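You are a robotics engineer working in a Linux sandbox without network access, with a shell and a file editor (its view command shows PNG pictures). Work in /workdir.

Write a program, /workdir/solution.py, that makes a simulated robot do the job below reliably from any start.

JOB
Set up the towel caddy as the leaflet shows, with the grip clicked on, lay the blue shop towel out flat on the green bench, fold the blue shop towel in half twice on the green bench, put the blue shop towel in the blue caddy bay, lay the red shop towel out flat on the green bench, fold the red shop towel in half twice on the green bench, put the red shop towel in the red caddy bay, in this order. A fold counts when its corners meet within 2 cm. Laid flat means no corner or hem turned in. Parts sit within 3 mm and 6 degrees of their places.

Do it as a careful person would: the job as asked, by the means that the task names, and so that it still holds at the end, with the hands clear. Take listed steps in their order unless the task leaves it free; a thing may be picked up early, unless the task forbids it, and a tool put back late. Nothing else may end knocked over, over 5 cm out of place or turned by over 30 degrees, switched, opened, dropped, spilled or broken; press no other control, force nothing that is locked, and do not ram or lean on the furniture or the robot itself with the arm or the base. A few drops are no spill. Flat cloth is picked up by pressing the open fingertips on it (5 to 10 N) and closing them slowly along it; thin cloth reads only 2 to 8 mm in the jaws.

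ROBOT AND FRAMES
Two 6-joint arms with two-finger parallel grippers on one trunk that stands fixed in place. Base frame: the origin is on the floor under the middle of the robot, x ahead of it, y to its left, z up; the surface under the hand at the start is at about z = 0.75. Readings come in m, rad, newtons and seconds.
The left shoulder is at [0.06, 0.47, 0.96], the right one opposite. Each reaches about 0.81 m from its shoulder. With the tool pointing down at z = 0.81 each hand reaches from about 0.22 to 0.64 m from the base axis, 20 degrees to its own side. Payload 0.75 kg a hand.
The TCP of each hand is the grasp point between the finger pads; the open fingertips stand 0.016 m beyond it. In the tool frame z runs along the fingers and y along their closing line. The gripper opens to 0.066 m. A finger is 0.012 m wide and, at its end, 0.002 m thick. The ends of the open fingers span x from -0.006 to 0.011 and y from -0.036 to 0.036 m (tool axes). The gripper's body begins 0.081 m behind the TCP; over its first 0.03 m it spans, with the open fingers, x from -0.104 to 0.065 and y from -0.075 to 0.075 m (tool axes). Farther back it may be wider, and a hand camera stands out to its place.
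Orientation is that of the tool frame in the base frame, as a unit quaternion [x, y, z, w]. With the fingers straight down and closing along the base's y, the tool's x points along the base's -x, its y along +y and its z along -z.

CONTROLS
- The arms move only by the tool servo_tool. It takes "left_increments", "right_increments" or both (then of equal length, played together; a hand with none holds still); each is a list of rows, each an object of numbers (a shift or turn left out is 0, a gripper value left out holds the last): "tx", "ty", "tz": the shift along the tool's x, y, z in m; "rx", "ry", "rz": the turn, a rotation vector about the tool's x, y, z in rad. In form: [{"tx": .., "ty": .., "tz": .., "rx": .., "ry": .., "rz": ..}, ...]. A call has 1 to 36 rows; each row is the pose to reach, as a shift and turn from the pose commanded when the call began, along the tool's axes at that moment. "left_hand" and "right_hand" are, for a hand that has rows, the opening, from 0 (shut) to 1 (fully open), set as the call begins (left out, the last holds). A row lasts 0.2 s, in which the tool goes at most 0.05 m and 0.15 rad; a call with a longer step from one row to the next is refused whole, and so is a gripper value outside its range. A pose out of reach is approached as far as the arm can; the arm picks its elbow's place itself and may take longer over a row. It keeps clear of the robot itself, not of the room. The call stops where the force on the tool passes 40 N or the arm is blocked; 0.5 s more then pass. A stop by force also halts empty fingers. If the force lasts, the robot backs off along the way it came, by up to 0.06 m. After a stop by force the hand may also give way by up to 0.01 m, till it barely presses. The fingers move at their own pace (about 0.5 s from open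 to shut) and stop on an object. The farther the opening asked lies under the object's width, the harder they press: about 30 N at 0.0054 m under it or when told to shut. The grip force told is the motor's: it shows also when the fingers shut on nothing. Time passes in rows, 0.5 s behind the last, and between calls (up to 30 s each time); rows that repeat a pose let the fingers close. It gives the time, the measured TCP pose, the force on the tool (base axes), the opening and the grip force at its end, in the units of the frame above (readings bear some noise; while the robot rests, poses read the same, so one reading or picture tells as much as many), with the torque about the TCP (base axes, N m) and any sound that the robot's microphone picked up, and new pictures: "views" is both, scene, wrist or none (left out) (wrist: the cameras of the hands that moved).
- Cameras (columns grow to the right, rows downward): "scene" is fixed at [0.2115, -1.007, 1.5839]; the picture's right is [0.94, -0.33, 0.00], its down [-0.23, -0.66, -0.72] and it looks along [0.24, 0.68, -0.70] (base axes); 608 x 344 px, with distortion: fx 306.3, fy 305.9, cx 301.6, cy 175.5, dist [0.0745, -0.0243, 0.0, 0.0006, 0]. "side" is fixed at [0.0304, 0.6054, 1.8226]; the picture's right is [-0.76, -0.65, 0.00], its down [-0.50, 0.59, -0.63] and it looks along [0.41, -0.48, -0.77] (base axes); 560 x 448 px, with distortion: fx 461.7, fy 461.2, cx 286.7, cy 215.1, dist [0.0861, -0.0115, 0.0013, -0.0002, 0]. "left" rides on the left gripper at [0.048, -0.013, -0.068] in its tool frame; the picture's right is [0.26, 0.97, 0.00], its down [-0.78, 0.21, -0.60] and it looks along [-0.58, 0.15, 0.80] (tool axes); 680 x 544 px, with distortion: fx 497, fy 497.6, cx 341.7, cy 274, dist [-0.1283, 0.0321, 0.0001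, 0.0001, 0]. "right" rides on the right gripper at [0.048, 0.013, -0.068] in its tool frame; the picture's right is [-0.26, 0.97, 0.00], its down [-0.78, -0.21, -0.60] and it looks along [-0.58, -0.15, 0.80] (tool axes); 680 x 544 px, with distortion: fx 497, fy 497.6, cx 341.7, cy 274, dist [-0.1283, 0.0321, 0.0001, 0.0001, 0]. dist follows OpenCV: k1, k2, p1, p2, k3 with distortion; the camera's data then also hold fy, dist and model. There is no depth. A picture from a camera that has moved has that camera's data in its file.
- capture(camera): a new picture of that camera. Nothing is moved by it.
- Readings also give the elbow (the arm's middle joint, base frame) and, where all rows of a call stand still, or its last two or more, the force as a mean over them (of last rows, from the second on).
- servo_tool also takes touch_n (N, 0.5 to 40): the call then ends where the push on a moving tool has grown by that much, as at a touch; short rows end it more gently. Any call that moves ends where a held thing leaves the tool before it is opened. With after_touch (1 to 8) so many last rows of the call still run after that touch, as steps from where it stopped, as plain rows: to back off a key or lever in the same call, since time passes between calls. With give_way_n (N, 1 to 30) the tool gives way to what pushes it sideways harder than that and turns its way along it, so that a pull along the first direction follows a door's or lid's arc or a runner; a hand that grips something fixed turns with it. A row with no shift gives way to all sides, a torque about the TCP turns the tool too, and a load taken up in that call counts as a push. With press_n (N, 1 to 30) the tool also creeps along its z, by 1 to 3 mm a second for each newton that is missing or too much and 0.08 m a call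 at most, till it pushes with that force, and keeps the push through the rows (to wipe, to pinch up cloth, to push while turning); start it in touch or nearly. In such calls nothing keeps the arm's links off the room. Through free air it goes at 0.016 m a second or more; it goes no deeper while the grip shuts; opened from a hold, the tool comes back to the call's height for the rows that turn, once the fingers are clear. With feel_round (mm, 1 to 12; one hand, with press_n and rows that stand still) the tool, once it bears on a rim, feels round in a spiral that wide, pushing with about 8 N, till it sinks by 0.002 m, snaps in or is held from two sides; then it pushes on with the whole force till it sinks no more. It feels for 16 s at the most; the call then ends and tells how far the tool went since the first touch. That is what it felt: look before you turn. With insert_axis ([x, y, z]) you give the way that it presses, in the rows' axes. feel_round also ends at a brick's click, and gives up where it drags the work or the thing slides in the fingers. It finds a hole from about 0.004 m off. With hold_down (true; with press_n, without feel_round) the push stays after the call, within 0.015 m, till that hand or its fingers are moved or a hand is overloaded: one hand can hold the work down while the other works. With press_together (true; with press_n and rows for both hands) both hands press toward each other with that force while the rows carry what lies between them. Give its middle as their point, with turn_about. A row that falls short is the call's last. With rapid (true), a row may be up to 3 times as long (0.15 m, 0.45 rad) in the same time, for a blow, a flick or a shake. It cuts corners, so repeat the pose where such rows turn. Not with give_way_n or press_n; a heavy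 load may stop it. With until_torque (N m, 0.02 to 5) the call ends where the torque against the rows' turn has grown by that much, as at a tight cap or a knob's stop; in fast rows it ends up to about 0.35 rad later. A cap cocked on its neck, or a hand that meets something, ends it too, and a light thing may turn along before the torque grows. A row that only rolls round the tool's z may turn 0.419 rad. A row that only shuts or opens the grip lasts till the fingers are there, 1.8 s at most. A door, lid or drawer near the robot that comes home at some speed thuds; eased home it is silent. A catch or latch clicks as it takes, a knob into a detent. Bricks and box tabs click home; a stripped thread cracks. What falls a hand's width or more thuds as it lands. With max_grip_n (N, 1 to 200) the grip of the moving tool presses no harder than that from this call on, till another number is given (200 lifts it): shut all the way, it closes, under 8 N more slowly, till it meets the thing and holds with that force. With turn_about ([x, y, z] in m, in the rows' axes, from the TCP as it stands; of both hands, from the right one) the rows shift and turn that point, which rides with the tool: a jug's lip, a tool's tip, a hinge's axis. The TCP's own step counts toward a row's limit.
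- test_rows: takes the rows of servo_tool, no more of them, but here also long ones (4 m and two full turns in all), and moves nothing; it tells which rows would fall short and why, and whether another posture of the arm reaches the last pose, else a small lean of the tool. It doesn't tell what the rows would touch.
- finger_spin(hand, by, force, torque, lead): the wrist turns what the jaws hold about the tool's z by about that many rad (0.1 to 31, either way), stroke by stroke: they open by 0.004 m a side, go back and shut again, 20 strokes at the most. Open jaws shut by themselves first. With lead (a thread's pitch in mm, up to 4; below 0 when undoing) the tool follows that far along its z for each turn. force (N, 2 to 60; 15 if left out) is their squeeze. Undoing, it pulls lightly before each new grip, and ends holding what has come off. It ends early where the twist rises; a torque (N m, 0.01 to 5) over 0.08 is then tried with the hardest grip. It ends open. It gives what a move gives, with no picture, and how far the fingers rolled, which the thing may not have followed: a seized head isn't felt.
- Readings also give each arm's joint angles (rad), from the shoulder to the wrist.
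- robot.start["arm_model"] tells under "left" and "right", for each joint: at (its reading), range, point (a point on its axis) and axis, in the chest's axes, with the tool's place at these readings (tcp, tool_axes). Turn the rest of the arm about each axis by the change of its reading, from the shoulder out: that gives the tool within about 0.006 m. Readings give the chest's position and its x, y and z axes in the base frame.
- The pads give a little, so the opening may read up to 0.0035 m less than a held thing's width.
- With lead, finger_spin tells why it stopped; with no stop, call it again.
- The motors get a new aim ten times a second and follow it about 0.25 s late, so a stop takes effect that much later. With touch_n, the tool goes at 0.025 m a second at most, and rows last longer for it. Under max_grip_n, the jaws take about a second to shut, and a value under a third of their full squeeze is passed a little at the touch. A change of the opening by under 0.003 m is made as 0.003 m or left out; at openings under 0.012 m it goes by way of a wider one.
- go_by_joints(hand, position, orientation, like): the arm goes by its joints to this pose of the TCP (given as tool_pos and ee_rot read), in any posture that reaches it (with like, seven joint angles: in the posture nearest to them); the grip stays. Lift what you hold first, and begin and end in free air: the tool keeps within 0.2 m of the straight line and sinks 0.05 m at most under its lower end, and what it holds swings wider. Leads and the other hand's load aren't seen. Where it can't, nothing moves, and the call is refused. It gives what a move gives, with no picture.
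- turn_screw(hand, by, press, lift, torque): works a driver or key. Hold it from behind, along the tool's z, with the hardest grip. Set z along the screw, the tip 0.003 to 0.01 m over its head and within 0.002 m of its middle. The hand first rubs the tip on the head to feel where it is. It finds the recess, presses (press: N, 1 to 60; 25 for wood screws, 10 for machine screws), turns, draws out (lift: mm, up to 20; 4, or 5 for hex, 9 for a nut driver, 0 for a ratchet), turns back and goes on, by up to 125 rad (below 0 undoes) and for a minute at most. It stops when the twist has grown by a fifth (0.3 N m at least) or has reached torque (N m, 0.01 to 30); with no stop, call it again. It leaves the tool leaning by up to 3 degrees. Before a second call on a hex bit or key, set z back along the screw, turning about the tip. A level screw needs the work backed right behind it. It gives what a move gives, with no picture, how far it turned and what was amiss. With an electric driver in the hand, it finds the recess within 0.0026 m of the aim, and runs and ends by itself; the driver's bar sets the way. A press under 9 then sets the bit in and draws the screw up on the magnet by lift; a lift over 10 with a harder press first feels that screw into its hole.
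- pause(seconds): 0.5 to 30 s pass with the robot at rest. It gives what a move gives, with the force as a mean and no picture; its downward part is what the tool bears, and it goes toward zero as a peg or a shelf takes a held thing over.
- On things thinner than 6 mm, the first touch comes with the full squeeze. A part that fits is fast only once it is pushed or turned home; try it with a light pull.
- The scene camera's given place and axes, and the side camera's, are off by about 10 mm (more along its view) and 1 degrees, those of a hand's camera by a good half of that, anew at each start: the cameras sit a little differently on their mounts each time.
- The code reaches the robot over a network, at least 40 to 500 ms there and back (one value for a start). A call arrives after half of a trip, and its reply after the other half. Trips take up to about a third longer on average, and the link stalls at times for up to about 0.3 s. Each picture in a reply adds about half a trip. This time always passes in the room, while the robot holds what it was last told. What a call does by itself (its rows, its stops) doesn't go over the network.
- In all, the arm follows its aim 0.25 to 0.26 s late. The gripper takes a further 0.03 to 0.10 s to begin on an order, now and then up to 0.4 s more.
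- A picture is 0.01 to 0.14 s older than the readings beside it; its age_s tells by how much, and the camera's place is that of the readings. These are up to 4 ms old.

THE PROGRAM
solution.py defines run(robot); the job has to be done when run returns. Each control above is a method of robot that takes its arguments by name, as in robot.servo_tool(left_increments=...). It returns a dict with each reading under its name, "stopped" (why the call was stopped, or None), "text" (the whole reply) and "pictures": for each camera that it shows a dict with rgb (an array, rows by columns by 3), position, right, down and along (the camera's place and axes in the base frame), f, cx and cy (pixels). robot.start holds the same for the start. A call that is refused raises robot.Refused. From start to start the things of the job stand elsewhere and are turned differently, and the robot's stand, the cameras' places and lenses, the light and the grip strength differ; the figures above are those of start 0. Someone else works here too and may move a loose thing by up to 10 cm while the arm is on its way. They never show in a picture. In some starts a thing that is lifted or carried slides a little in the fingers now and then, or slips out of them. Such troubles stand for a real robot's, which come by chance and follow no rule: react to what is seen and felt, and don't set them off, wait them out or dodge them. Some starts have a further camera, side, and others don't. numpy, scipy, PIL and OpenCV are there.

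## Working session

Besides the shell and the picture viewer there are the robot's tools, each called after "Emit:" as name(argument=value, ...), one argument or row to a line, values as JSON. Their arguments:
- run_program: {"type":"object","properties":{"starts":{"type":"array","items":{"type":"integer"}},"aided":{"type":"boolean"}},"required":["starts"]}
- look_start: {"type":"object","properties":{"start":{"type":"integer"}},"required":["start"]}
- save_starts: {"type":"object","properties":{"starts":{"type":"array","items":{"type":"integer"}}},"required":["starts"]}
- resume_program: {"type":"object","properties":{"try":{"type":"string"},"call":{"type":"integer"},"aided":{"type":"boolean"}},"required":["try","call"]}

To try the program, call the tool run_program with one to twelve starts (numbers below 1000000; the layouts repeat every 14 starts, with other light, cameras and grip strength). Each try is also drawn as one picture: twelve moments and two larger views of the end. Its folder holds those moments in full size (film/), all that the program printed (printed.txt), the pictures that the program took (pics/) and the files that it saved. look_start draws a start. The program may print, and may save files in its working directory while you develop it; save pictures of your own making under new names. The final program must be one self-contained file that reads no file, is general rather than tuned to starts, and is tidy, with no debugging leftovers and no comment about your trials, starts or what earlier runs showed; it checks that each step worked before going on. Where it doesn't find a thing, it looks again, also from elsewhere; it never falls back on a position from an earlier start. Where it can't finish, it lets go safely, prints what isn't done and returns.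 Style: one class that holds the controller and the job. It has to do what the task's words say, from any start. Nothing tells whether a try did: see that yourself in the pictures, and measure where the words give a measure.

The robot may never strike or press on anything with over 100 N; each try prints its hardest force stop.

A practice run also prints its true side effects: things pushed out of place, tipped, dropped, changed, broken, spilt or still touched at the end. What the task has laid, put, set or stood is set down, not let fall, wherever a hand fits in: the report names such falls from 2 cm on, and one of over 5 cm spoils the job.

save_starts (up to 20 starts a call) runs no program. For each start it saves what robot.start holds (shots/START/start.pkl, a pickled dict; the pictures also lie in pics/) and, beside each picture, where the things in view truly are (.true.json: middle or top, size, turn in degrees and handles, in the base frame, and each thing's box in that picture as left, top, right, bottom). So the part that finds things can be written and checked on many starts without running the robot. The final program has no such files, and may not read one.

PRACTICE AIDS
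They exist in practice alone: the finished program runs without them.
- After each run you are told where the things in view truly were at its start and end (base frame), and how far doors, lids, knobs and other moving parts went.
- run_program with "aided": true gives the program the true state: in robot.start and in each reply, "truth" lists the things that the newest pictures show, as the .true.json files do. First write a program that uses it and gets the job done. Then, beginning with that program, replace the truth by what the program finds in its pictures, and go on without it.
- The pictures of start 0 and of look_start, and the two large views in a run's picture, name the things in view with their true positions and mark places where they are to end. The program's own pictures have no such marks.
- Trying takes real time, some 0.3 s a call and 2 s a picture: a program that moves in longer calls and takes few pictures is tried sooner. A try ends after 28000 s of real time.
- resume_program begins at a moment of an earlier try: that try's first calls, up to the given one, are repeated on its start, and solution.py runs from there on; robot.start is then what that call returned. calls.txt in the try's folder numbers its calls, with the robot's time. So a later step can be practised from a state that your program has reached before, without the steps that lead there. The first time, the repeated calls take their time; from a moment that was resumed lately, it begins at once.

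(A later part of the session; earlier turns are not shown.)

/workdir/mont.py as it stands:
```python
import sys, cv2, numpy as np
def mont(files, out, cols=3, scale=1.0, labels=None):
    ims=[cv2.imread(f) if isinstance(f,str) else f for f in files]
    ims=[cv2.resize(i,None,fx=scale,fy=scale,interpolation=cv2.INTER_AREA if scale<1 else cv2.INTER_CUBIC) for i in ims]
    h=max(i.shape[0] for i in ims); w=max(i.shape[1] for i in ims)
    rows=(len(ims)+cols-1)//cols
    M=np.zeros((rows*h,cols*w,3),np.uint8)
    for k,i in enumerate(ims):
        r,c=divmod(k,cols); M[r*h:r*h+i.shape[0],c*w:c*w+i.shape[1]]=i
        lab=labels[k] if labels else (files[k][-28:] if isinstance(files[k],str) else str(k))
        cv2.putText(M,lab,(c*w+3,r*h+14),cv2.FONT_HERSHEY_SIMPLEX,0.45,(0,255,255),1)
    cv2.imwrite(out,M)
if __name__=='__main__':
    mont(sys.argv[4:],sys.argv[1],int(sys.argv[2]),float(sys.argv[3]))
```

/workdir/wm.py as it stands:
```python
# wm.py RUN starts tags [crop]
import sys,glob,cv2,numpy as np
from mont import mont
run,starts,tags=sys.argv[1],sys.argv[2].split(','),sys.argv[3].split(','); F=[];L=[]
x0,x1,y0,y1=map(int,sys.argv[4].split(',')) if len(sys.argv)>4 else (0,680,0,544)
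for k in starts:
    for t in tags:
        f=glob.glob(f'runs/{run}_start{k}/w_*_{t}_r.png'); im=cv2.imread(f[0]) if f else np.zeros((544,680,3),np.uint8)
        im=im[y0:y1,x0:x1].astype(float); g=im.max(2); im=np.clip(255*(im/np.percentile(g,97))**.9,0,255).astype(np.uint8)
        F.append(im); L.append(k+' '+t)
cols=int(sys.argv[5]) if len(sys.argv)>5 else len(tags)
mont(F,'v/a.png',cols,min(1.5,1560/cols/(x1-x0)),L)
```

Emit:
run_program(
  starts=[149,150,151,152,153,154,155,156,157,158,159,160],
  aided=true,
)

```text
start 149: the program ran to its end; ended at 476 s after 277 calls; force stops 1, the hardest at 40 N; side effects: none; picture: runs/069_start149/film.png
truly, at the start (base frame, m): towel caddy middle [0.417, -0.402, 0.772], turned -100.0 degrees; caddy divider middle [0.604, -0.435, 0.792], turned -100.0 degrees; blue name clip middle [0.281, -0.378, 0.776], turned -100.0 degrees; red name clip middle [0.375, -0.395, 0.776], turned -100.0 degrees; divider grip middle [0.466, -0.411, 0.769], turned -100.0 degrees; blue shop towel middle [0.297, 0.231, 0.768], its own corners [[0.32, 0.31, 0.751], [0.263, 0.245, 0.751], [0.245, 0.111, 0.751], [0.38, 0.222, 0.751]], 24% lying open; green bench top [0.52, -0.05, 0.75], turned -90.0 degrees; blue caddy bay top [0.318, -0.385, 0.756], turned -100.0 degrees; red shop towel middle [0.499, 0.257, 0.767], its own corners [[0.396, 0.22, 0.752], [0.456, 0.223, 0.751], [0.594, 0.3, 0.751], [0.478, 0.359, 0.751]], 28% lying open; red caddy bay top [0.509, -0.418, 0.756], turned -100.0 degrees
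truly, at the end (base frame, m): towel caddy middle [0.417, -0.402, 0.772], turned -100.0 degrees; caddy divider middle [0.604, -0.435, 0.792], turned -100.0 degrees; blue name clip middle [0.281, -0.378, 0.776], turned -100.0 degrees; red name clip middle [0.375, -0.395, 0.776], turned -100.0 degrees; divider grip middle [0.466, -0.411, 0.769], turned -100.0 degrees; blue shop towel middle [0.479, -0.015, 0.754], its own corners [[0.406, -0.076, 0.752], [0.408, -0.073, 0.753], [0.406, -0.072, 0.76], [0.413, -0.079, 0.751]], 26% lying open; green bench top [0.52, -0.05, 0.75], turned -90.0 degrees; blue caddy bay top [0.318, -0.385, 0.756], turned -100.0 degrees; red shop towel middle [0.499, 0.257, 0.767], its own corners [[0.396, 0.22, 0.752], [0.456, 0.223, 0.751], [0.594, 0.3, 0.751], [0.478, 0.359, 0.751]], 28% lying open; red caddy bay top [0.509, -0.418, 0.756], turned -100.0 degrees; mug middle [0.39, -0.77, 0.972], turned -120.0 degrees; mug middle [0.57, -0.75, 0.972], turned -160.0 degrees

start 150: the program ran to its end; ended at 426 s after 279 calls; force stops 0; side effects: none; picture: runs/069_start150/film.png
truly, at the start (base frame, m): towel caddy middle [0.414, -0.405, 0.772], turned -104.0 degrees; caddy divider middle [0.599, -0.45, 0.792], turned -104.0 degrees; blue name clip middle [0.28, -0.373, 0.776], turned -104.0 degrees; red name clip middle [0.374, -0.396, 0.776], turned -104.0 degrees; divider grip middle [0.463, -0.417, 0.769], turned -104.0 degrees; blue shop towel middle [0.297, 0.231, 0.768], its own corners [[0.32, 0.31, 0.751], [0.263, 0.245, 0.751], [0.245, 0.111, 0.751], [0.38, 0.222, 0.751]], 24% lying open; green bench top [0.52, -0.05, 0.75], turned -90.0 degrees; blue caddy bay top [0.317, -0.382, 0.756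], turned -104.0 degrees; red shop towel middle [0.499, 0.257, 0.767], its own corners [[0.396, 0.22, 0.752], [0.456, 0.223, 0.751], [0.594, 0.3, 0.751], [0.478, 0.359, 0.751]], 28% lying open; red caddy bay top [0.506, -0.427, 0.756], turned -104.0 degrees; towel caddy leaflet middle [0.759, -0.38, 0.883], turned -90.0 degrees
truly, at the end (base frame, m): towel caddy middle [0.414, -0.405, 0.772], turned -104.0 degrees; caddy divider middle [0.599, -0.45, 0.792], turned -104.0 degrees; blue name clip middle [0.28, -0.373, 0.776], turned -104.0 degrees; red name clip middle [0.374, -0.396, 0.776], turned -104.0 degrees; divider grip middle [0.463, -0.417, 0.769], turned -104.0 degrees; blue shop towel middle [0.479, -0.011, 0.755], its own corners [[0.395, -0.057, 0.752], [0.416, -0.076, 0.751], [0.41, -0.075, 0.756], [0.414, -0.072, 0.751]], 27% lying open; green bench top [0.52, -0.05, 0.75], turned -90.0 degrees; blue caddy bay top [0.317, -0.382, 0.756], turned -104.0 degrees; red shop towel middle [0.499, 0.257, 0.767], its own corners [[0.396, 0.22, 0.752], [0.456, 0.223, 0.751], [0.594, 0.3, 0.751], [0.478, 0.359, 0.751]], 28% lying open; red caddy bay top [0.506, -0.427, 0.756], turned -104.0 degrees; mug middle [0.39, -0.77, 0.972], turned -120.0 degrees; mug middle [0.57, -0.75, 0.972], turned -160.0 degrees

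start 151: the program ran to its end; ended at 422 s after 280 calls; force stops 0; side effects: none; picture: runs/069_start151/film.png
truly, at the start (base frame, m): towel caddy middle [0.396, -0.402, 0.772], turned -87.0 degrees; caddy divider middle [0.586, -0.393, 0.792], turned -87.0 degrees; blue name clip middle [0.258, -0.408, 0.776], turned -87.0 degrees; red name clip middle [0.354, -0.404, 0.776], turned -87.0 degrees; divider grip middle [0.446, -0.399, 0.769], turned -87.0 degrees; blue shop towel middle [0.296, 0.231, 0.768], its own corners [[0.32, 0.31, 0.751], [0.263, 0.245, 0.751], [0.245, 0.111, 0.751], [0.38, 0.222, 0.751]], 24% lying open; green bench top [0.52, -0.05, 0.75], turned -90.0 degrees; blue caddy bay top [0.296, -0.406, 0.756], turned -87.0 degrees; red shop towel middle [0.499, 0.257, 0.767], its own corners [[0.396, 0.221, 0.752], [0.456, 0.223, 0.751], [0.594, 0.3, 0.751], [0.478, 0.359, 0.751]], 28% lying open; red caddy bay top [0.49, -0.398, 0.756], turned -87.0 degrees; towel caddy leaflet middle [0.745, -0.369, 0.883], turned -87.0 degrees
truly, at the end (base frame, m): towel caddy middle [0.396, -0.402, 0.772], turned -87.0 degrees; caddy divider middle [0.586, -0.393, 0.792], turned -87.0 degrees; blue name clip middle [0.258, -0.408, 0.776], turned -87.0 degrees; red name clip middle [0.354, -0.404, 0.776], turned -87.0 degrees; divider grip middle [0.446, -0.399, 0.769], turned -87.0 degrees; blue shop towel middle [0.476, -0.017, 0.757], its own corners [[0.421, -0.069, 0.752], [0.394, -0.084, 0.751], [0.412, -0.098, 0.751], [0.422, -0.066, 0.751]], 30% lying open; green bench top [0.52, -0.05, 0.75], turned -90.0 degrees; blue caddy bay top [0.296, -0.406, 0.756], turned -87.0 degrees; red shop towel middle [0.499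, 0.257, 0.767], its own corners [[0.396, 0.221, 0.752], [0.456, 0.223, 0.751], [0.594, 0.3, 0.751], [0.478, 0.359, 0.751]], 28% lying open; red caddy bay top [0.49, -0.398, 0.756], turned -87.0 degrees; mug middle [0.39, -0.77, 0.972], turned -120.0 degrees; mug middle [0.57, -0.75, 0.972], turned -160.0 degrees

start 152: the program ran to its end; ended at 453 s after 282 calls; force stops 1, the hardest at 40 N; side effects: none; picture: runs/069_start152/film.png
truly, at the start (base frame, m): towel caddy middle [0.406, -0.404, 0.772], turned -95.0 degrees; caddy divider middle [0.595, -0.419, 0.792], turned -95.0 degrees; blue name clip middle [0.268, -0.393, 0.776], turned -95.0 degrees; red name clip middle [0.364, -0.401, 0.776], turned -95.0 degrees; divider grip middle [0.456, -0.408, 0.769], turned -95.0 degrees; blue shop towel middle [0.297, 0.231, 0.768], its own corners [[0.32, 0.31, 0.751], [0.263, 0.245, 0.751], [0.245, 0.111, 0.751], [0.38, 0.222, 0.751]], 24% lying open; green bench top [0.52, -0.05, 0.75], turned -90.0 degrees; blue caddy bay top [0.306, -0.396, 0.756], turned -95.0 degrees; red shop towel middle [0.499, 0.257, 0.767], its own corners [[0.396, 0.22, 0.752], [0.456, 0.223, 0.751], [0.594, 0.3, 0.751], [0.478, 0.359, 0.751]], 28% lying open; red caddy bay top [0.499, -0.412, 0.756], turned -95.0 degrees; towel caddy leaflet middle [0.754, -0.357, 0.883], turned -91.0 degrees; mug middle [0.39, -0.77, 0.972], turned -120.0 degrees; mug middle [0.57, -0.75, 0.972], turned -160.0 degrees
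truly, at the end (base frame, m): towel caddy middle [0.406, -0.404, 0.772], turned -95.0 degrees; caddy divider middle [0.595, -0.419, 0.792], turned -95.0 degrees; blue name clip middle [0.268, -0.393, 0.776], turned -95.0 degrees; red name clip middle [0.364, -0.401, 0.776], turned -95.0 degrees; divider grip middle [0.456, -0.408, 0.769], turned -95.0 degrees; blue shop towel middle [0.481, -0.024, 0.755], its own corners [[0.427, -0.096, 0.753], [0.427, -0.095, 0.755], [0.414, -0.09, 0.76], [0.43, -0.098, 0.753]], 26% lying open; green bench top [0.52, -0.05, 0.75], turned -90.0 degrees; blue caddy bay top [0.306, -0.396, 0.756], turned -95.0 degrees; red shop towel middle [0.499, 0.257, 0.767], its own corners [[0.396, 0.22, 0.752], [0.456, 0.223, 0.751], [0.594, 0.3, 0.751], [0.478, 0.359, 0.751]], 28% lying open; red caddy bay top [0.499, -0.412, 0.756], turned -95.0 degrees; mug middle [0.39, -0.77, 0.972], turned -120.0 degrees; mug middle [0.57, -0.75, 0.972], turned -160.0 degrees

start 153: the program ran to its end; ended at 476 s after 273 calls; force stops 0; side effects: none; picture: runs/069_start153/film.png
truly, at the start (base frame, m): towel caddy middle [0.405, -0.379, 0.772], turned -97.0 degrees; caddy divider middle [0.594, -0.402, 0.792], turned -97.0 degrees; blue name clip middle [0.268, -0.363, 0.776], turned -97.0 degrees; red name clip middle [0.364, -0.374, 0.776], turned -97.0 degrees; divider grip middle [0.455, -0.385, 0.769], turned -97.0 degrees; blue shop towel middle [0.296, 0.231, 0.768], its own corners [[0.32, 0.31, 0.751], [0.263, 0.245, 0.751], [0.245, 0.111, 0.751], [0.38, 0.222, 0.751]], 24% lying open; green bench top [0.52, -0.05, 0.75], turned -90.0 degrees; blue caddy bay top [0.306, -0.367, 0.756], turned -97.0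 degrees; red shop towel middle [0.499, 0.257, 0.767], its own corners [[0.396, 0.221, 0.752], [0.456, 0.223, 0.751], [0.594, 0.3, 0.751], [0.478, 0.359, 0.751]], 28% lying open; red caddy bay top [0.499, -0.391, 0.756], turned -97.0 degrees
truly, at the end (base frame, m): towel caddy middle [0.405, -0.379, 0.772], turned -97.0 degrees; caddy divider middle [0.594, -0.402, 0.792], turned -97.0 degrees; blue name clip middle [0.268, -0.363, 0.776], turned -97.0 degrees; red name clip middle [0.364, -0.374, 0.776], turned -97.0 degrees; divider grip middle [0.455, -0.385, 0.769], turned -97.0 degrees; blue shop towel middle [0.475, -0.019, 0.755], its own corners [[0.416, -0.081, 0.752], [0.411, -0.092, 0.751], [0.408, -0.093, 0.758], [0.422, -0.082, 0.751]], 27% lying open; green bench top [0.52, -0.05, 0.75], turned -90.0 degrees; blue caddy bay top [0.306, -0.367, 0.756], turned -97.0 degrees; red shop towel middle [0.499, 0.257, 0.767], its own corners [[0.396, 0.221, 0.752], [0.456, 0.223, 0.751], [0.594, 0.3, 0.751], [0.478, 0.359, 0.751]], 28% lying open; red caddy bay top [0.499, -0.391, 0.756], turned -97.0 degrees; mug middle [0.39, -0.77, 0.972], turned -120.0 degrees; mug middle [0.57, -0.75, 0.972], turned -160.0 degrees

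start 154: the program ran to its end; ended at 480 s after 275 calls; force stops 0; side effects: none; picture: runs/069_start154/film.png
truly, at the start (base frame, m): towel caddy middle [0.418, -0.388, 0.772], turned -86.0 degrees; caddy divider middle [0.607, -0.373, 0.792], turned -86.0 degrees; blue name clip middle [0.28, -0.398, 0.776], turned -86.0 degrees; red name clip middle [0.376, -0.391, 0.776], turned -86.0 degrees; divider grip middle [0.467, -0.384, 0.769], turned -86.0 degrees; blue shop towel middle [0.296, 0.231, 0.768], its own corners [[0.32, 0.31, 0.751], [0.263, 0.245, 0.751], [0.245, 0.111, 0.751], [0.38, 0.222, 0.751]], 24% lying open; blue caddy bay top [0.318, -0.395, 0.756], turned -86.0 degrees; red shop towel middle [0.499, 0.257, 0.767], its own corners [[0.396, 0.221, 0.752], [0.456, 0.223, 0.751], [0.594, 0.3, 0.751], [0.478, 0.359, 0.751]], 28% lying open; red caddy bay top [0.511, -0.381, 0.756], turned -86.0 degrees
truly, at the end (base frame, m): towel caddy middle [0.418, -0.388, 0.772], turned -86.0 degrees; caddy divider middle [0.607, -0.373, 0.792], turned -86.0 degrees; blue name clip middle [0.28, -0.398, 0.776], turned -86.0 degrees; red name clip middle [0.376, -0.391, 0.776], turned -86.0 degrees; divider grip middle [0.467, -0.384, 0.769], turned -86.0 degrees; blue shop towel middle [0.474, -0.018, 0.755], its own corners [[0.404, -0.076, 0.752], [0.408, -0.084, 0.752], [0.403, -0.082, 0.758], [0.413, -0.078, 0.751]], 26% lying open; green bench top [0.52, -0.05, 0.75], turned -90.0 degrees; blue caddy bay top [0.318, -0.395, 0.756], turned -86.0 degrees; red shop towel middle [0.499, 0.257, 0.767], its own corners [[0.396, 0.221, 0.752], [0.456, 0.223, 0.751], [0.594, 0.3, 0.751], [0.478, 0.359, 0.751]], 28%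 lying open; red caddy bay top [0.511, -0.381, 0.756], turned -86.0 degrees; mug middle [0.39, -0.77, 0.972], turned -120.0 degrees; mug middle [0.57, -0.75, 0.972], turned -160.0 degrees

start 155: the program ran to its end; ended at 468 s after 276 calls; force stops 1, the hardest at 40 N; side effects: none; picture: runs/069_start155/film.png
truly, at the start (base frame, m): towel caddy middle [0.417, -0.382, 0.772], turned -82.0 degrees; caddy divider middle [0.605, -0.355, 0.792], turned -82.0 degrees; blue name clip middle [0.28, -0.401, 0.776], turned -82.0 degrees; red name clip middle [0.375, -0.388, 0.776], turned -82.0 degrees; divider grip middle [0.466, -0.375, 0.769], turned -82.0 degrees; blue shop towel middle [0.296, 0.231, 0.768], its own corners [[0.32, 0.31, 0.751], [0.263, 0.245, 0.751], [0.245, 0.111, 0.751], [0.38, 0.222, 0.751]], 24% lying open; green bench top [0.52, -0.05, 0.75], turned -90.0 degrees; blue caddy bay top [0.318, -0.396, 0.756], turned -82.0 degrees; red shop towel middle [0.499, 0.257, 0.767], its own corners [[0.396, 0.221, 0.752], [0.456, 0.223, 0.751], [0.594, 0.3, 0.751], [0.478, 0.359, 0.751]], 28% lying open; red caddy bay top [0.51, -0.369, 0.756], turned -82.0 degrees; towel caddy leaflet middle [0.759, -0.38, 0.883], turned -90.0 degrees; mug middle [0.39, -0.77, 0.972], turned -120.0 degrees; mug middle [0.57, -0.75, 0.972], turned -160.0 degrees
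truly, at the end (base frame, m): towel caddy middle [0.417, -0.382, 0.772], turned -82.0 degrees; caddy divider middle [0.605, -0.355, 0.792], turned -82.0 degrees; blue name clip middle [0.28, -0.401, 0.776], turned -82.0 degrees; red name clip middle [0.375, -0.388, 0.776], turned -82.0 degrees; divider grip middle [0.466, -0.375, 0.769], turned -82.0 degrees; blue shop towel middle [0.474, -0.011, 0.757], its own corners [[0.419, -0.072, 0.752], [0.401, -0.079, 0.751], [0.4, -0.079, 0.756], [0.423, -0.073, 0.751]], 26% lying open; green bench top [0.52, -0.05, 0.75], turned -90.0 degrees; blue caddy bay top [0.318, -0.396, 0.756], turned -82.0 degrees; red shop towel middle [0.499, 0.257, 0.767], its own corners [[0.396, 0.221, 0.752], [0.456, 0.223, 0.751], [0.594, 0.3, 0.751], [0.478, 0.359, 0.751]], 28% lying open; red caddy bay top [0.51, -0.369, 0.756], turned -82.0 degrees; mug middle [0.39, -0.77, 0.972], turned -120.0 degrees; mug middle [0.57, -0.75, 0.972], turned -160.0 degrees

start 156: the program ran to its end; ended at 404 s after 278 calls; force stops 0; side effects: none; picture: runs/069_start156/film.png
truly, at the start (base frame, m): towel caddy middle [0.427, -0.388, 0.772], turned -96.0 degrees; caddy divider middle [0.616, -0.408, 0.792], turned -96.0 degrees; blue name clip middle [0.29, -0.374, 0.776], turned -96.0 degrees; red name clip middle [0.385, -0.384, 0.776], turned -96.0 degrees; divider grip middle [0.477, -0.393, 0.769], turned -96.0 degrees; blue shop towel middle [0.297, 0.231, 0.768], its own corners [[0.32, 0.31, 0.751], [0.263, 0.245, 0.751], [0.245, 0.111, 0.751], [0.38, 0.222, 0.751]], 24% lying open; green bench top [0.52, -0.05, 0.75], turned -90.0 degrees; blue caddy bay top [0.328, -0.378, 0.756], turned -96.0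 degrees; red shop towel middle [0.499, 0.257, 0.767], its own corners [[0.396, 0.22, 0.752], [0.456, 0.223, 0.751], [0.594, 0.3, 0.751], [0.478, 0.359, 0.751]], 28% lying open; red caddy bay top [0.52, -0.398, 0.756], turned -96.0 degrees; towel caddy leaflet middle [0.759, -0.38, 0.883], turned -90.0 degrees
truly, at the end (base frame, m): towel caddy middle [0.427, -0.388, 0.772], turned -96.0 degrees; caddy divider middle [0.616, -0.408, 0.792], turned -96.0 degrees; blue name clip middle [0.29, -0.374, 0.776], turned -96.0 degrees; red name clip middle [0.385, -0.384, 0.776], turned -96.0 degrees; divider grip middle [0.477, -0.393, 0.769], turned -96.0 degrees; blue shop towel middle [0.476, -0.015, 0.755], its own corners [[0.397, -0.068, 0.752], [0.408, -0.073, 0.753], [0.407, -0.074, 0.761], [0.413, -0.078, 0.753]], 26% lying open; green bench top [0.52, -0.05, 0.75], turned -90.0 degrees; blue caddy bay top [0.328, -0.378, 0.756], turned -96.0 degrees; red shop towel middle [0.499, 0.257, 0.767], its own corners [[0.396, 0.22, 0.752], [0.456, 0.223, 0.751], [0.594, 0.3, 0.751], [0.478, 0.359, 0.751]], 28% lying open; red caddy bay top [0.52, -0.398, 0.756], turned -96.0 degrees; mug middle [0.39, -0.77, 0.972], turned -120.0 degrees; mug middle [0.57, -0.75, 0.972], turned -160.0 degrees

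start 157: the program ran to its end; ended at 487 s after 274 calls; force stops 0; side effects: none; picture: runs/069_start157/film.png
truly, at the start (base frame, m): towel caddy middle [0.408, -0.375, 0.772], turned -90.0 degrees; caddy divider middle [0.598, -0.376, 0.792], turned -90.0 degrees; blue name clip middle [0.27, -0.373, 0.776], turned -90.0 degrees; red name clip middle [0.366, -0.374, 0.776], turned -90.0 degrees; divider grip middle [0.458, -0.375, 0.769], turned -90.0 degrees; blue shop towel middle [0.296, 0.231, 0.768], its own corners [[0.32, 0.31, 0.751], [0.263, 0.245, 0.751], [0.245, 0.111, 0.751], [0.38, 0.222, 0.751]], 24% lying open; green bench top [0.52, -0.05, 0.75], turned -90.0 degrees; blue caddy bay top [0.308, -0.374, 0.756], turned -90.0 degrees; red shop towel middle [0.499, 0.257, 0.767], its own corners [[0.396, 0.221, 0.752], [0.456, 0.223, 0.751], [0.594, 0.3, 0.751], [0.478, 0.359, 0.751]], 28% lying open; red caddy bay top [0.502, -0.375, 0.756], turned -90.0 degrees; towel caddy leaflet middle [0.735, -0.35, 0.883], turned -91.0 degrees; mug middle [0.39, -0.77, 0.972], turned -120.0 degrees; mug middle [0.57, -0.75, 0.972], turned -160.0 degrees
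truly, at the end (base frame, m): towel caddy middle [0.408, -0.375, 0.772], turned -90.0 degrees; caddy divider middle [0.598, -0.376, 0.792], turned -90.0 degrees; blue name clip middle [0.27, -0.373, 0.776], turned -90.0 degrees; red name clip middle [0.366, -0.374, 0.776], turned -90.0 degrees; divider grip middle [0.458, -0.375, 0.769], turned -90.0 degrees; blue shop towel middle [0.492, -0.026, 0.756], its own corners [[0.425, -0.094, 0.751], [0.427, -0.089, 0.753], [0.422, -0.088, 0.758], [0.436, -0.094, 0.751]], 25% lying open; green bench top [0.52, -0.05, 0.75], turned -90.0 degrees; blue caddy bay top [0.308, -0.374, 0.756], turned -90.0 degrees; red shop towel middle [0.499, 0.257, 0.767], its own corners [[0.396, 0.221, 0.752], [0.456, 0.223, 0.751], [0.594, 0.3, 0.751], [0.478, 0.359, 0.751]], 28% lying open; red caddy bay top [0.502, -0.375, 0.756], turned -90.0 degrees; mug middle [0.39, -0.77, 0.972], turned -120.0 degrees; mug middle [0.57, -0.75, 0.972], turned -160.0 degrees

start 158: the program ran to its end; ended at 429 s after 281 calls; force stops 1, the hardest at 40 N; side effects: none; picture: runs/069_start158/film.png
truly, at the start (base frame, m): towel caddy middle [0.429, -0.403, 0.772], turned -94.0 degrees; caddy divider middle [0.618, -0.418, 0.792], turned -94.0 degrees; blue name clip middle [0.291, -0.393, 0.776], turned -94.0 degrees; red name clip middle [0.387, -0.4, 0.776], turned -94.0 degrees; divider grip middle [0.479, -0.407, 0.769], turned -94.0 degrees; blue shop towel middle [0.297, 0.231, 0.768], its own corners [[0.32, 0.31, 0.751], [0.263, 0.245, 0.751], [0.245, 0.111, 0.751], [0.38, 0.222, 0.751]], 24% lying open; green bench top [0.52, -0.05, 0.75], turned -90.0 degrees; blue caddy bay top [0.329, -0.396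, 0.756], turned -94.0 degrees; red shop towel middle [0.499, 0.257, 0.767], its own corners [[0.396, 0.22, 0.752], [0.456, 0.223, 0.751], [0.594, 0.3, 0.751], [0.478, 0.359, 0.751]], 28% lying open; red caddy bay top [0.522, -0.411, 0.756], turned -94.0 degrees
truly, at the end (base frame, m): towel caddy middle [0.429, -0.403, 0.772], turned -94.0 degrees; caddy divider middle [0.618, -0.418, 0.792], turned -94.0 degrees; blue name clip middle [0.291, -0.393, 0.776], turned -94.0 degrees; red name clip middle [0.387, -0.4, 0.776], turned -94.0 degrees; divider grip middle [0.479, -0.407, 0.769], turned -94.0 degrees; blue shop towel middle [0.479, -0.005, 0.757], its own corners [[0.416, -0.067, 0.751], [0.406, -0.084, 0.751], [0.421, -0.086, 0.759], [0.416, -0.03, 0.751]], 28% lying open; green bench top [0.52, -0.05, 0.75], turned -90.0 degrees; blue caddy bay top [0.329, -0.396, 0.756], turned -94.0 degrees; red shop towel middle [0.499, 0.257, 0.767], its own corners [[0.396, 0.22, 0.752], [0.456, 0.223, 0.751], [0.594, 0.3, 0.751], [0.478, 0.359, 0.751]], 28% lying open; red caddy bay top [0.522, -0.411, 0.756], turned -94.0 degrees; mug middle [0.39, -0.77, 0.972], turned -120.0 degrees; mug middle [0.57, -0.75, 0.972], turned -160.0 degrees

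start 159: the program ran to its end; ended at 456 s after 281 calls; force stops 1, the hardest at 40 N; side effects: none; picture: runs/069_start159/film.png
truly, at the start (base frame, m): towel caddy middle [0.402, -0.376, 0.772], turned -94.0 degrees; caddy divider middle [0.591, -0.388, 0.792], turned -94.0 degrees; blue name clip middle [0.264, -0.368, 0.776], turned -94.0 degrees; red name clip middle [0.36, -0.374, 0.776], turned -94.0 degrees; divider grip middle [0.452, -0.38, 0.769], turned -94.0 degrees; blue shop towel middle [0.297, 0.231, 0.768], its own corners [[0.32, 0.31, 0.751], [0.263, 0.245, 0.751], [0.245, 0.111, 0.751], [0.38, 0.222, 0.751]], 24% lying open; green bench top [0.52, -0.05, 0.75], turned -90.0 degrees; blue caddy bay top [0.302, -0.37, 0.756], turned -94.0 degrees; red shop towel middle [0.499, 0.257, 0.767], its own corners [[0.396, 0.22, 0.752], [0.456, 0.223, 0.751], [0.594, 0.3, 0.751], [0.478, 0.359, 0.751]], 28% lying open; red caddy bay top [0.495, -0.382, 0.756], turned -94.0 degrees
truly, at the end (base frame, m): towel caddy middle [0.402, -0.376, 0.772], turned -94.0 degrees; caddy divider middle [0.591, -0.388, 0.792], turned -94.0 degrees; blue name clip middle [0.264, -0.368, 0.776], turned -94.0 degrees; red name clip middle [0.36, -0.374, 0.776], turned -94.0 degrees; divider grip middle [0.452, -0.38, 0.769], turned -94.0 degrees; blue shop towel middle [0.481, -0.021, 0.756], its own corners [[0.425, -0.094, 0.754], [0.415, -0.086, 0.751], [0.408, -0.083, 0.756], [0.429, -0.092, 0.752]], 26% lying open; green bench top [0.52, -0.05, 0.75], turned -90.0 degrees; blue caddy bay top [0.302, -0.37, 0.756], turned -94.0 degrees; red shop towel middle [0.499, 0.257, 0.767], its own corners [[0.396, 0.22, 0.752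], [0.456, 0.223, 0.751], [0.594, 0.3, 0.751], [0.478, 0.359, 0.751]], 28% lying open; red caddy bay top [0.495, -0.382, 0.756], turned -94.0 degrees; mug middle [0.39, -0.77, 0.972], turned -120.0 degrees; mug middle [0.57, -0.75, 0.972], turned -160.0 degrees

start 160: the program ran to its end; ended at 406 s after 274 calls; force stops 0; side effects: none; picture: runs/069_start160/film.png
truly, at the start (base frame, m): towel caddy middle [0.406, -0.4, 0.772], turned -89.0 degrees; caddy divider middle [0.596, -0.398, 0.792], turned -89.0 degrees; blue name clip middle [0.268, -0.401, 0.776], turned -89.0 degrees; red name clip middle [0.364, -0.4, 0.776], turned -89.0 degrees; divider grip middle [0.456, -0.399, 0.769], turned -89.0 degrees; blue shop towel middle [0.297, 0.231, 0.768], its own corners [[0.32, 0.31, 0.751], [0.263, 0.245, 0.751], [0.245, 0.111, 0.751], [0.38, 0.222, 0.751]], 24% lying open; green bench top [0.52, -0.05, 0.75], turned -90.0 degrees; blue caddy bay top [0.306, -0.401, 0.756], turned -89.0 degrees; red shop towel middle [0.499, 0.257, 0.767], its own corners [[0.396, 0.22, 0.752], [0.456, 0.223, 0.751], [0.594, 0.3, 0.751], [0.478, 0.359, 0.751]], 28% lying open; red caddy bay top [0.5, -0.399, 0.756], turned -89.0 degrees; towel caddy leaflet middle [0.739, -0.416, 0.883], turned -91.0 degrees; mug middle [0.39, -0.77, 0.972], turned -120.0 degrees; mug middle [0.57, -0.75, 0.972], turned -160.0 degrees
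truly, at the end (base frame, m): towel caddy middle [0.406, -0.4, 0.772], turned -89.0 degrees; caddy divider middle [0.596, -0.398, 0.792], turned -89.0 degrees; blue name clip middle [0.268, -0.401, 0.776], turned -89.0 degrees; red name clip middle [0.364, -0.4, 0.776], turned -89.0 degrees; divider grip middle [0.456, -0.399, 0.769], turned -89.0 degrees; blue shop towel middle [0.474, -0.016, 0.755], its own corners [[0.402, -0.076, 0.753], [0.405, -0.078, 0.754], [0.404, -0.078, 0.762], [0.411, -0.08, 0.752]], 25% lying open; green bench top [0.52, -0.05, 0.75], turned -90.0 degrees; blue caddy bay top [0.306, -0.401, 0.756], turned -89.0 degrees; red shop towel middle [0.499, 0.257, 0.767], its own corners [[0.396, 0.22, 0.752], [0.456, 0.223, 0.751], [0.594, 0.3, 0.751], [0.478, 0.359, 0.751]], 28% lying open; red caddy bay top [0.5, -0.399, 0.756], turned -89.0 degrees; mug middle [0.39, -0.77, 0.972], turned -120.0 degrees; mug middle [0.57, -0.75, 0.972], turned -160.0 degrees
```

```bash
cd /workdir; python3 an6.py 069 | awk '{print $1%2,$0}' | sort; for d in runs/069*; do echo ${d:14} $(grep ROCK $d/log.txt | sed 's/.*\]\]\] c/c/') $(grep "pressed\|closed" $d/log.txt | sed 's/.*\], \[//; s/\]\]//' | tr '\n' '|'); done; grep -h ROCK runs/069_start1{49,50,51}/log.txt;  python3 wm.py 069 150,152,154,156,158,160,149,151,153,155,157,159 seed,ma,pinched 120,560,80,520 6
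```

```text
0 150 z [3,1,1,6] strip x-mid [141,142,-133,-135] drawn in [-26,-22,28,29] plumb z [28,14,30,30] end [19,-2,4] [15,-4,-3] [1,2,1,6] MAX 28 w [36,48]
0 152 z [1,1,1,7] strip x-mid [142,137,-134,-137] drawn in [-38,-38,28,27] plumb z [32,32,29,30] end [-3,0,13] [-2,1,6] [3,3,5,10] MAX 19 w [34,37]
0 154 z [1,1,1,6] strip x-mid [144,140,-133,-135] drawn in [-26,-26,30,28] plumb z [31,31,31,32] end [-9,-4,1] [-2,-8,-6] [2,1,2,8] MAX 13 w [63,88]
0 156 z [9,1,1,7] strip x-mid [140,142,-132,-134] drawn in [-25,-22,26,27] plumb z [32,17,30,32] end [16,5,6] [10,5,4] [3,2,3,11] MAX 19 w [31,68]
0 158 z [4,1,1,9] strip x-mid [144,135,-140,-130] drawn in [-22,-26,31,35] plumb z [30,29,32,49] end [0,10,-5] [-37,-54,-56] [1,1,1,9] MAX 57 w [77,31]
0 160 z [3,1,1,8] strip x-mid [136,136,-138,-138] drawn in [-25,-24,32,32] plumb z [31,27,32,34] end [9,6,7] [4,2,2] [2,3,4,12] MAX 12 w [36,78]
1 149 z [10,1,1,7] strip x-mid [135,137,-138,-139] drawn in [-32,-32,31,31] plumb z [37,30,28,32] end [7,5,7] [3,6,7] [1,2,3,10] MAX 13 w [36,47]
1 151 z [3,1,1,2] strip x-mid [140,139,-137,-136] drawn in [-27,-27,26,33] plumb z [31,30,13,31] end [1,28,10] [-3,-18,-32] [1,2,1,1] MAX 34 w [38,77]
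1 153 z [1,1,1,6] strip x-mid [142,141,-134,-134] drawn in [-32,-29,33,32] plumb z [32,31,32,32] end [6,11,14] [1,-10,-11] [1,2,1,8] MAX 19 w [31,70]
1 155 z [2,1,1,7] strip x-mid [134,133,-141,-142] drawn in [-31,-30,31,31] plumb z [30,27,30,33] end [4,22,23] [1,-6,-6] [1,2,1,6] MAX 24 w [39,50]
1 157 z [11,1,1,6] strip x-mid [141,144,-127,-128] drawn in [-30,-30,34,34] plumb z [35,31,29,32] end [11,9,14] [0,5,6] [1,1,3,8] MAX 17 w [86,40]
1 159 z [3,1,1,6] strip x-mid [143,145,-130,-133] drawn in [-35,-36,33,38] plumb z [38,38,30,30] end [4,14,21] [-2,6,9] [2,4,1,6] MAX 23 w [77,43]
149 c [-14.6, -8.2] 5.5, 0.0651|5.5, 2.4|5.4, 0.664|5.4, 3.7|
150 c [-4.0, -11.2] 5.0, -1.5|5.1, -0.0454|5.2, -1.5|5.1, -1.5|
151 c [-6.0, -10.0] 5.2, 0.58|5.2, 0.174|5.0, 1.2|5.1, 5.7|
152 c [-5.9, -4.5] 5.6, 3.5|6.3, 8.2|5.7, 1.9|5.5, 4.8|
153 c [-5.1, -15.2] 5.0, -4.1|5.3, -3.8|5.1, -2.8|5.0, -3.7|
154 c [-10.6, -10.3] 5.2, -1.5|5.1, -0.0718|5.0, -0.733|5.3, 2.6|
155 c [-1.3, -4.4] 5.2, 4.3|5.3, 5.7|5.2, 3.2|5.2, 5.0|
156 c [-10.3, -8.7] 5.4, 0.223|5.4, -0.0281|5.5, 2.2|5.4, 1.3|
157 c [-7.3, -13.4] 5.6, -1.4|5.6, -1.4|5.3, -0.584|5.3, -1.7|
158 c [-9.5, -16.4] 5.2, -8.6|5.1, -12.0|4.9, -9.3|5.0, -11.0|
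159 c [-11.0, -15.6] 5.8, -6.1|6.4, -7.1|5.7, -1.8|5.9, -4.5|
160 c [-6.0, -9.0] 5.6, 2.4|5.7, -0.477|5.6, -2.3|5.7, 0.355|
[241 421s] ROCK [[[3.5, 0.6], [4.8, 31.1], [3.9, -34.8], [5.0, 40.0]], [[5.3, 6.0], [6.5, 40.4], [6.0, -20.2], [6.5, 43.6]]] c [-14.6, -8.2]
[241 373s] ROCK [[[5.6, 3.5], [6.7, 35.8], [6.3, -26.7], [6.5, 35.4]], [[5.1, 6.7], [6.5, 40.5], [5.8, -24.3], [6.6, 41.8]]] c [-4.0, -11.2]
[244 372s] ROCK [[[3.2, 2.1], [4.8, 43.0], [4.2, -29.6], [4.4, 35.7]], [[4.9, 3.6], [6.3, 45.4], [5.7, -23.7], [6.5, 44.6]]] c [-6.0, -10.0]
```

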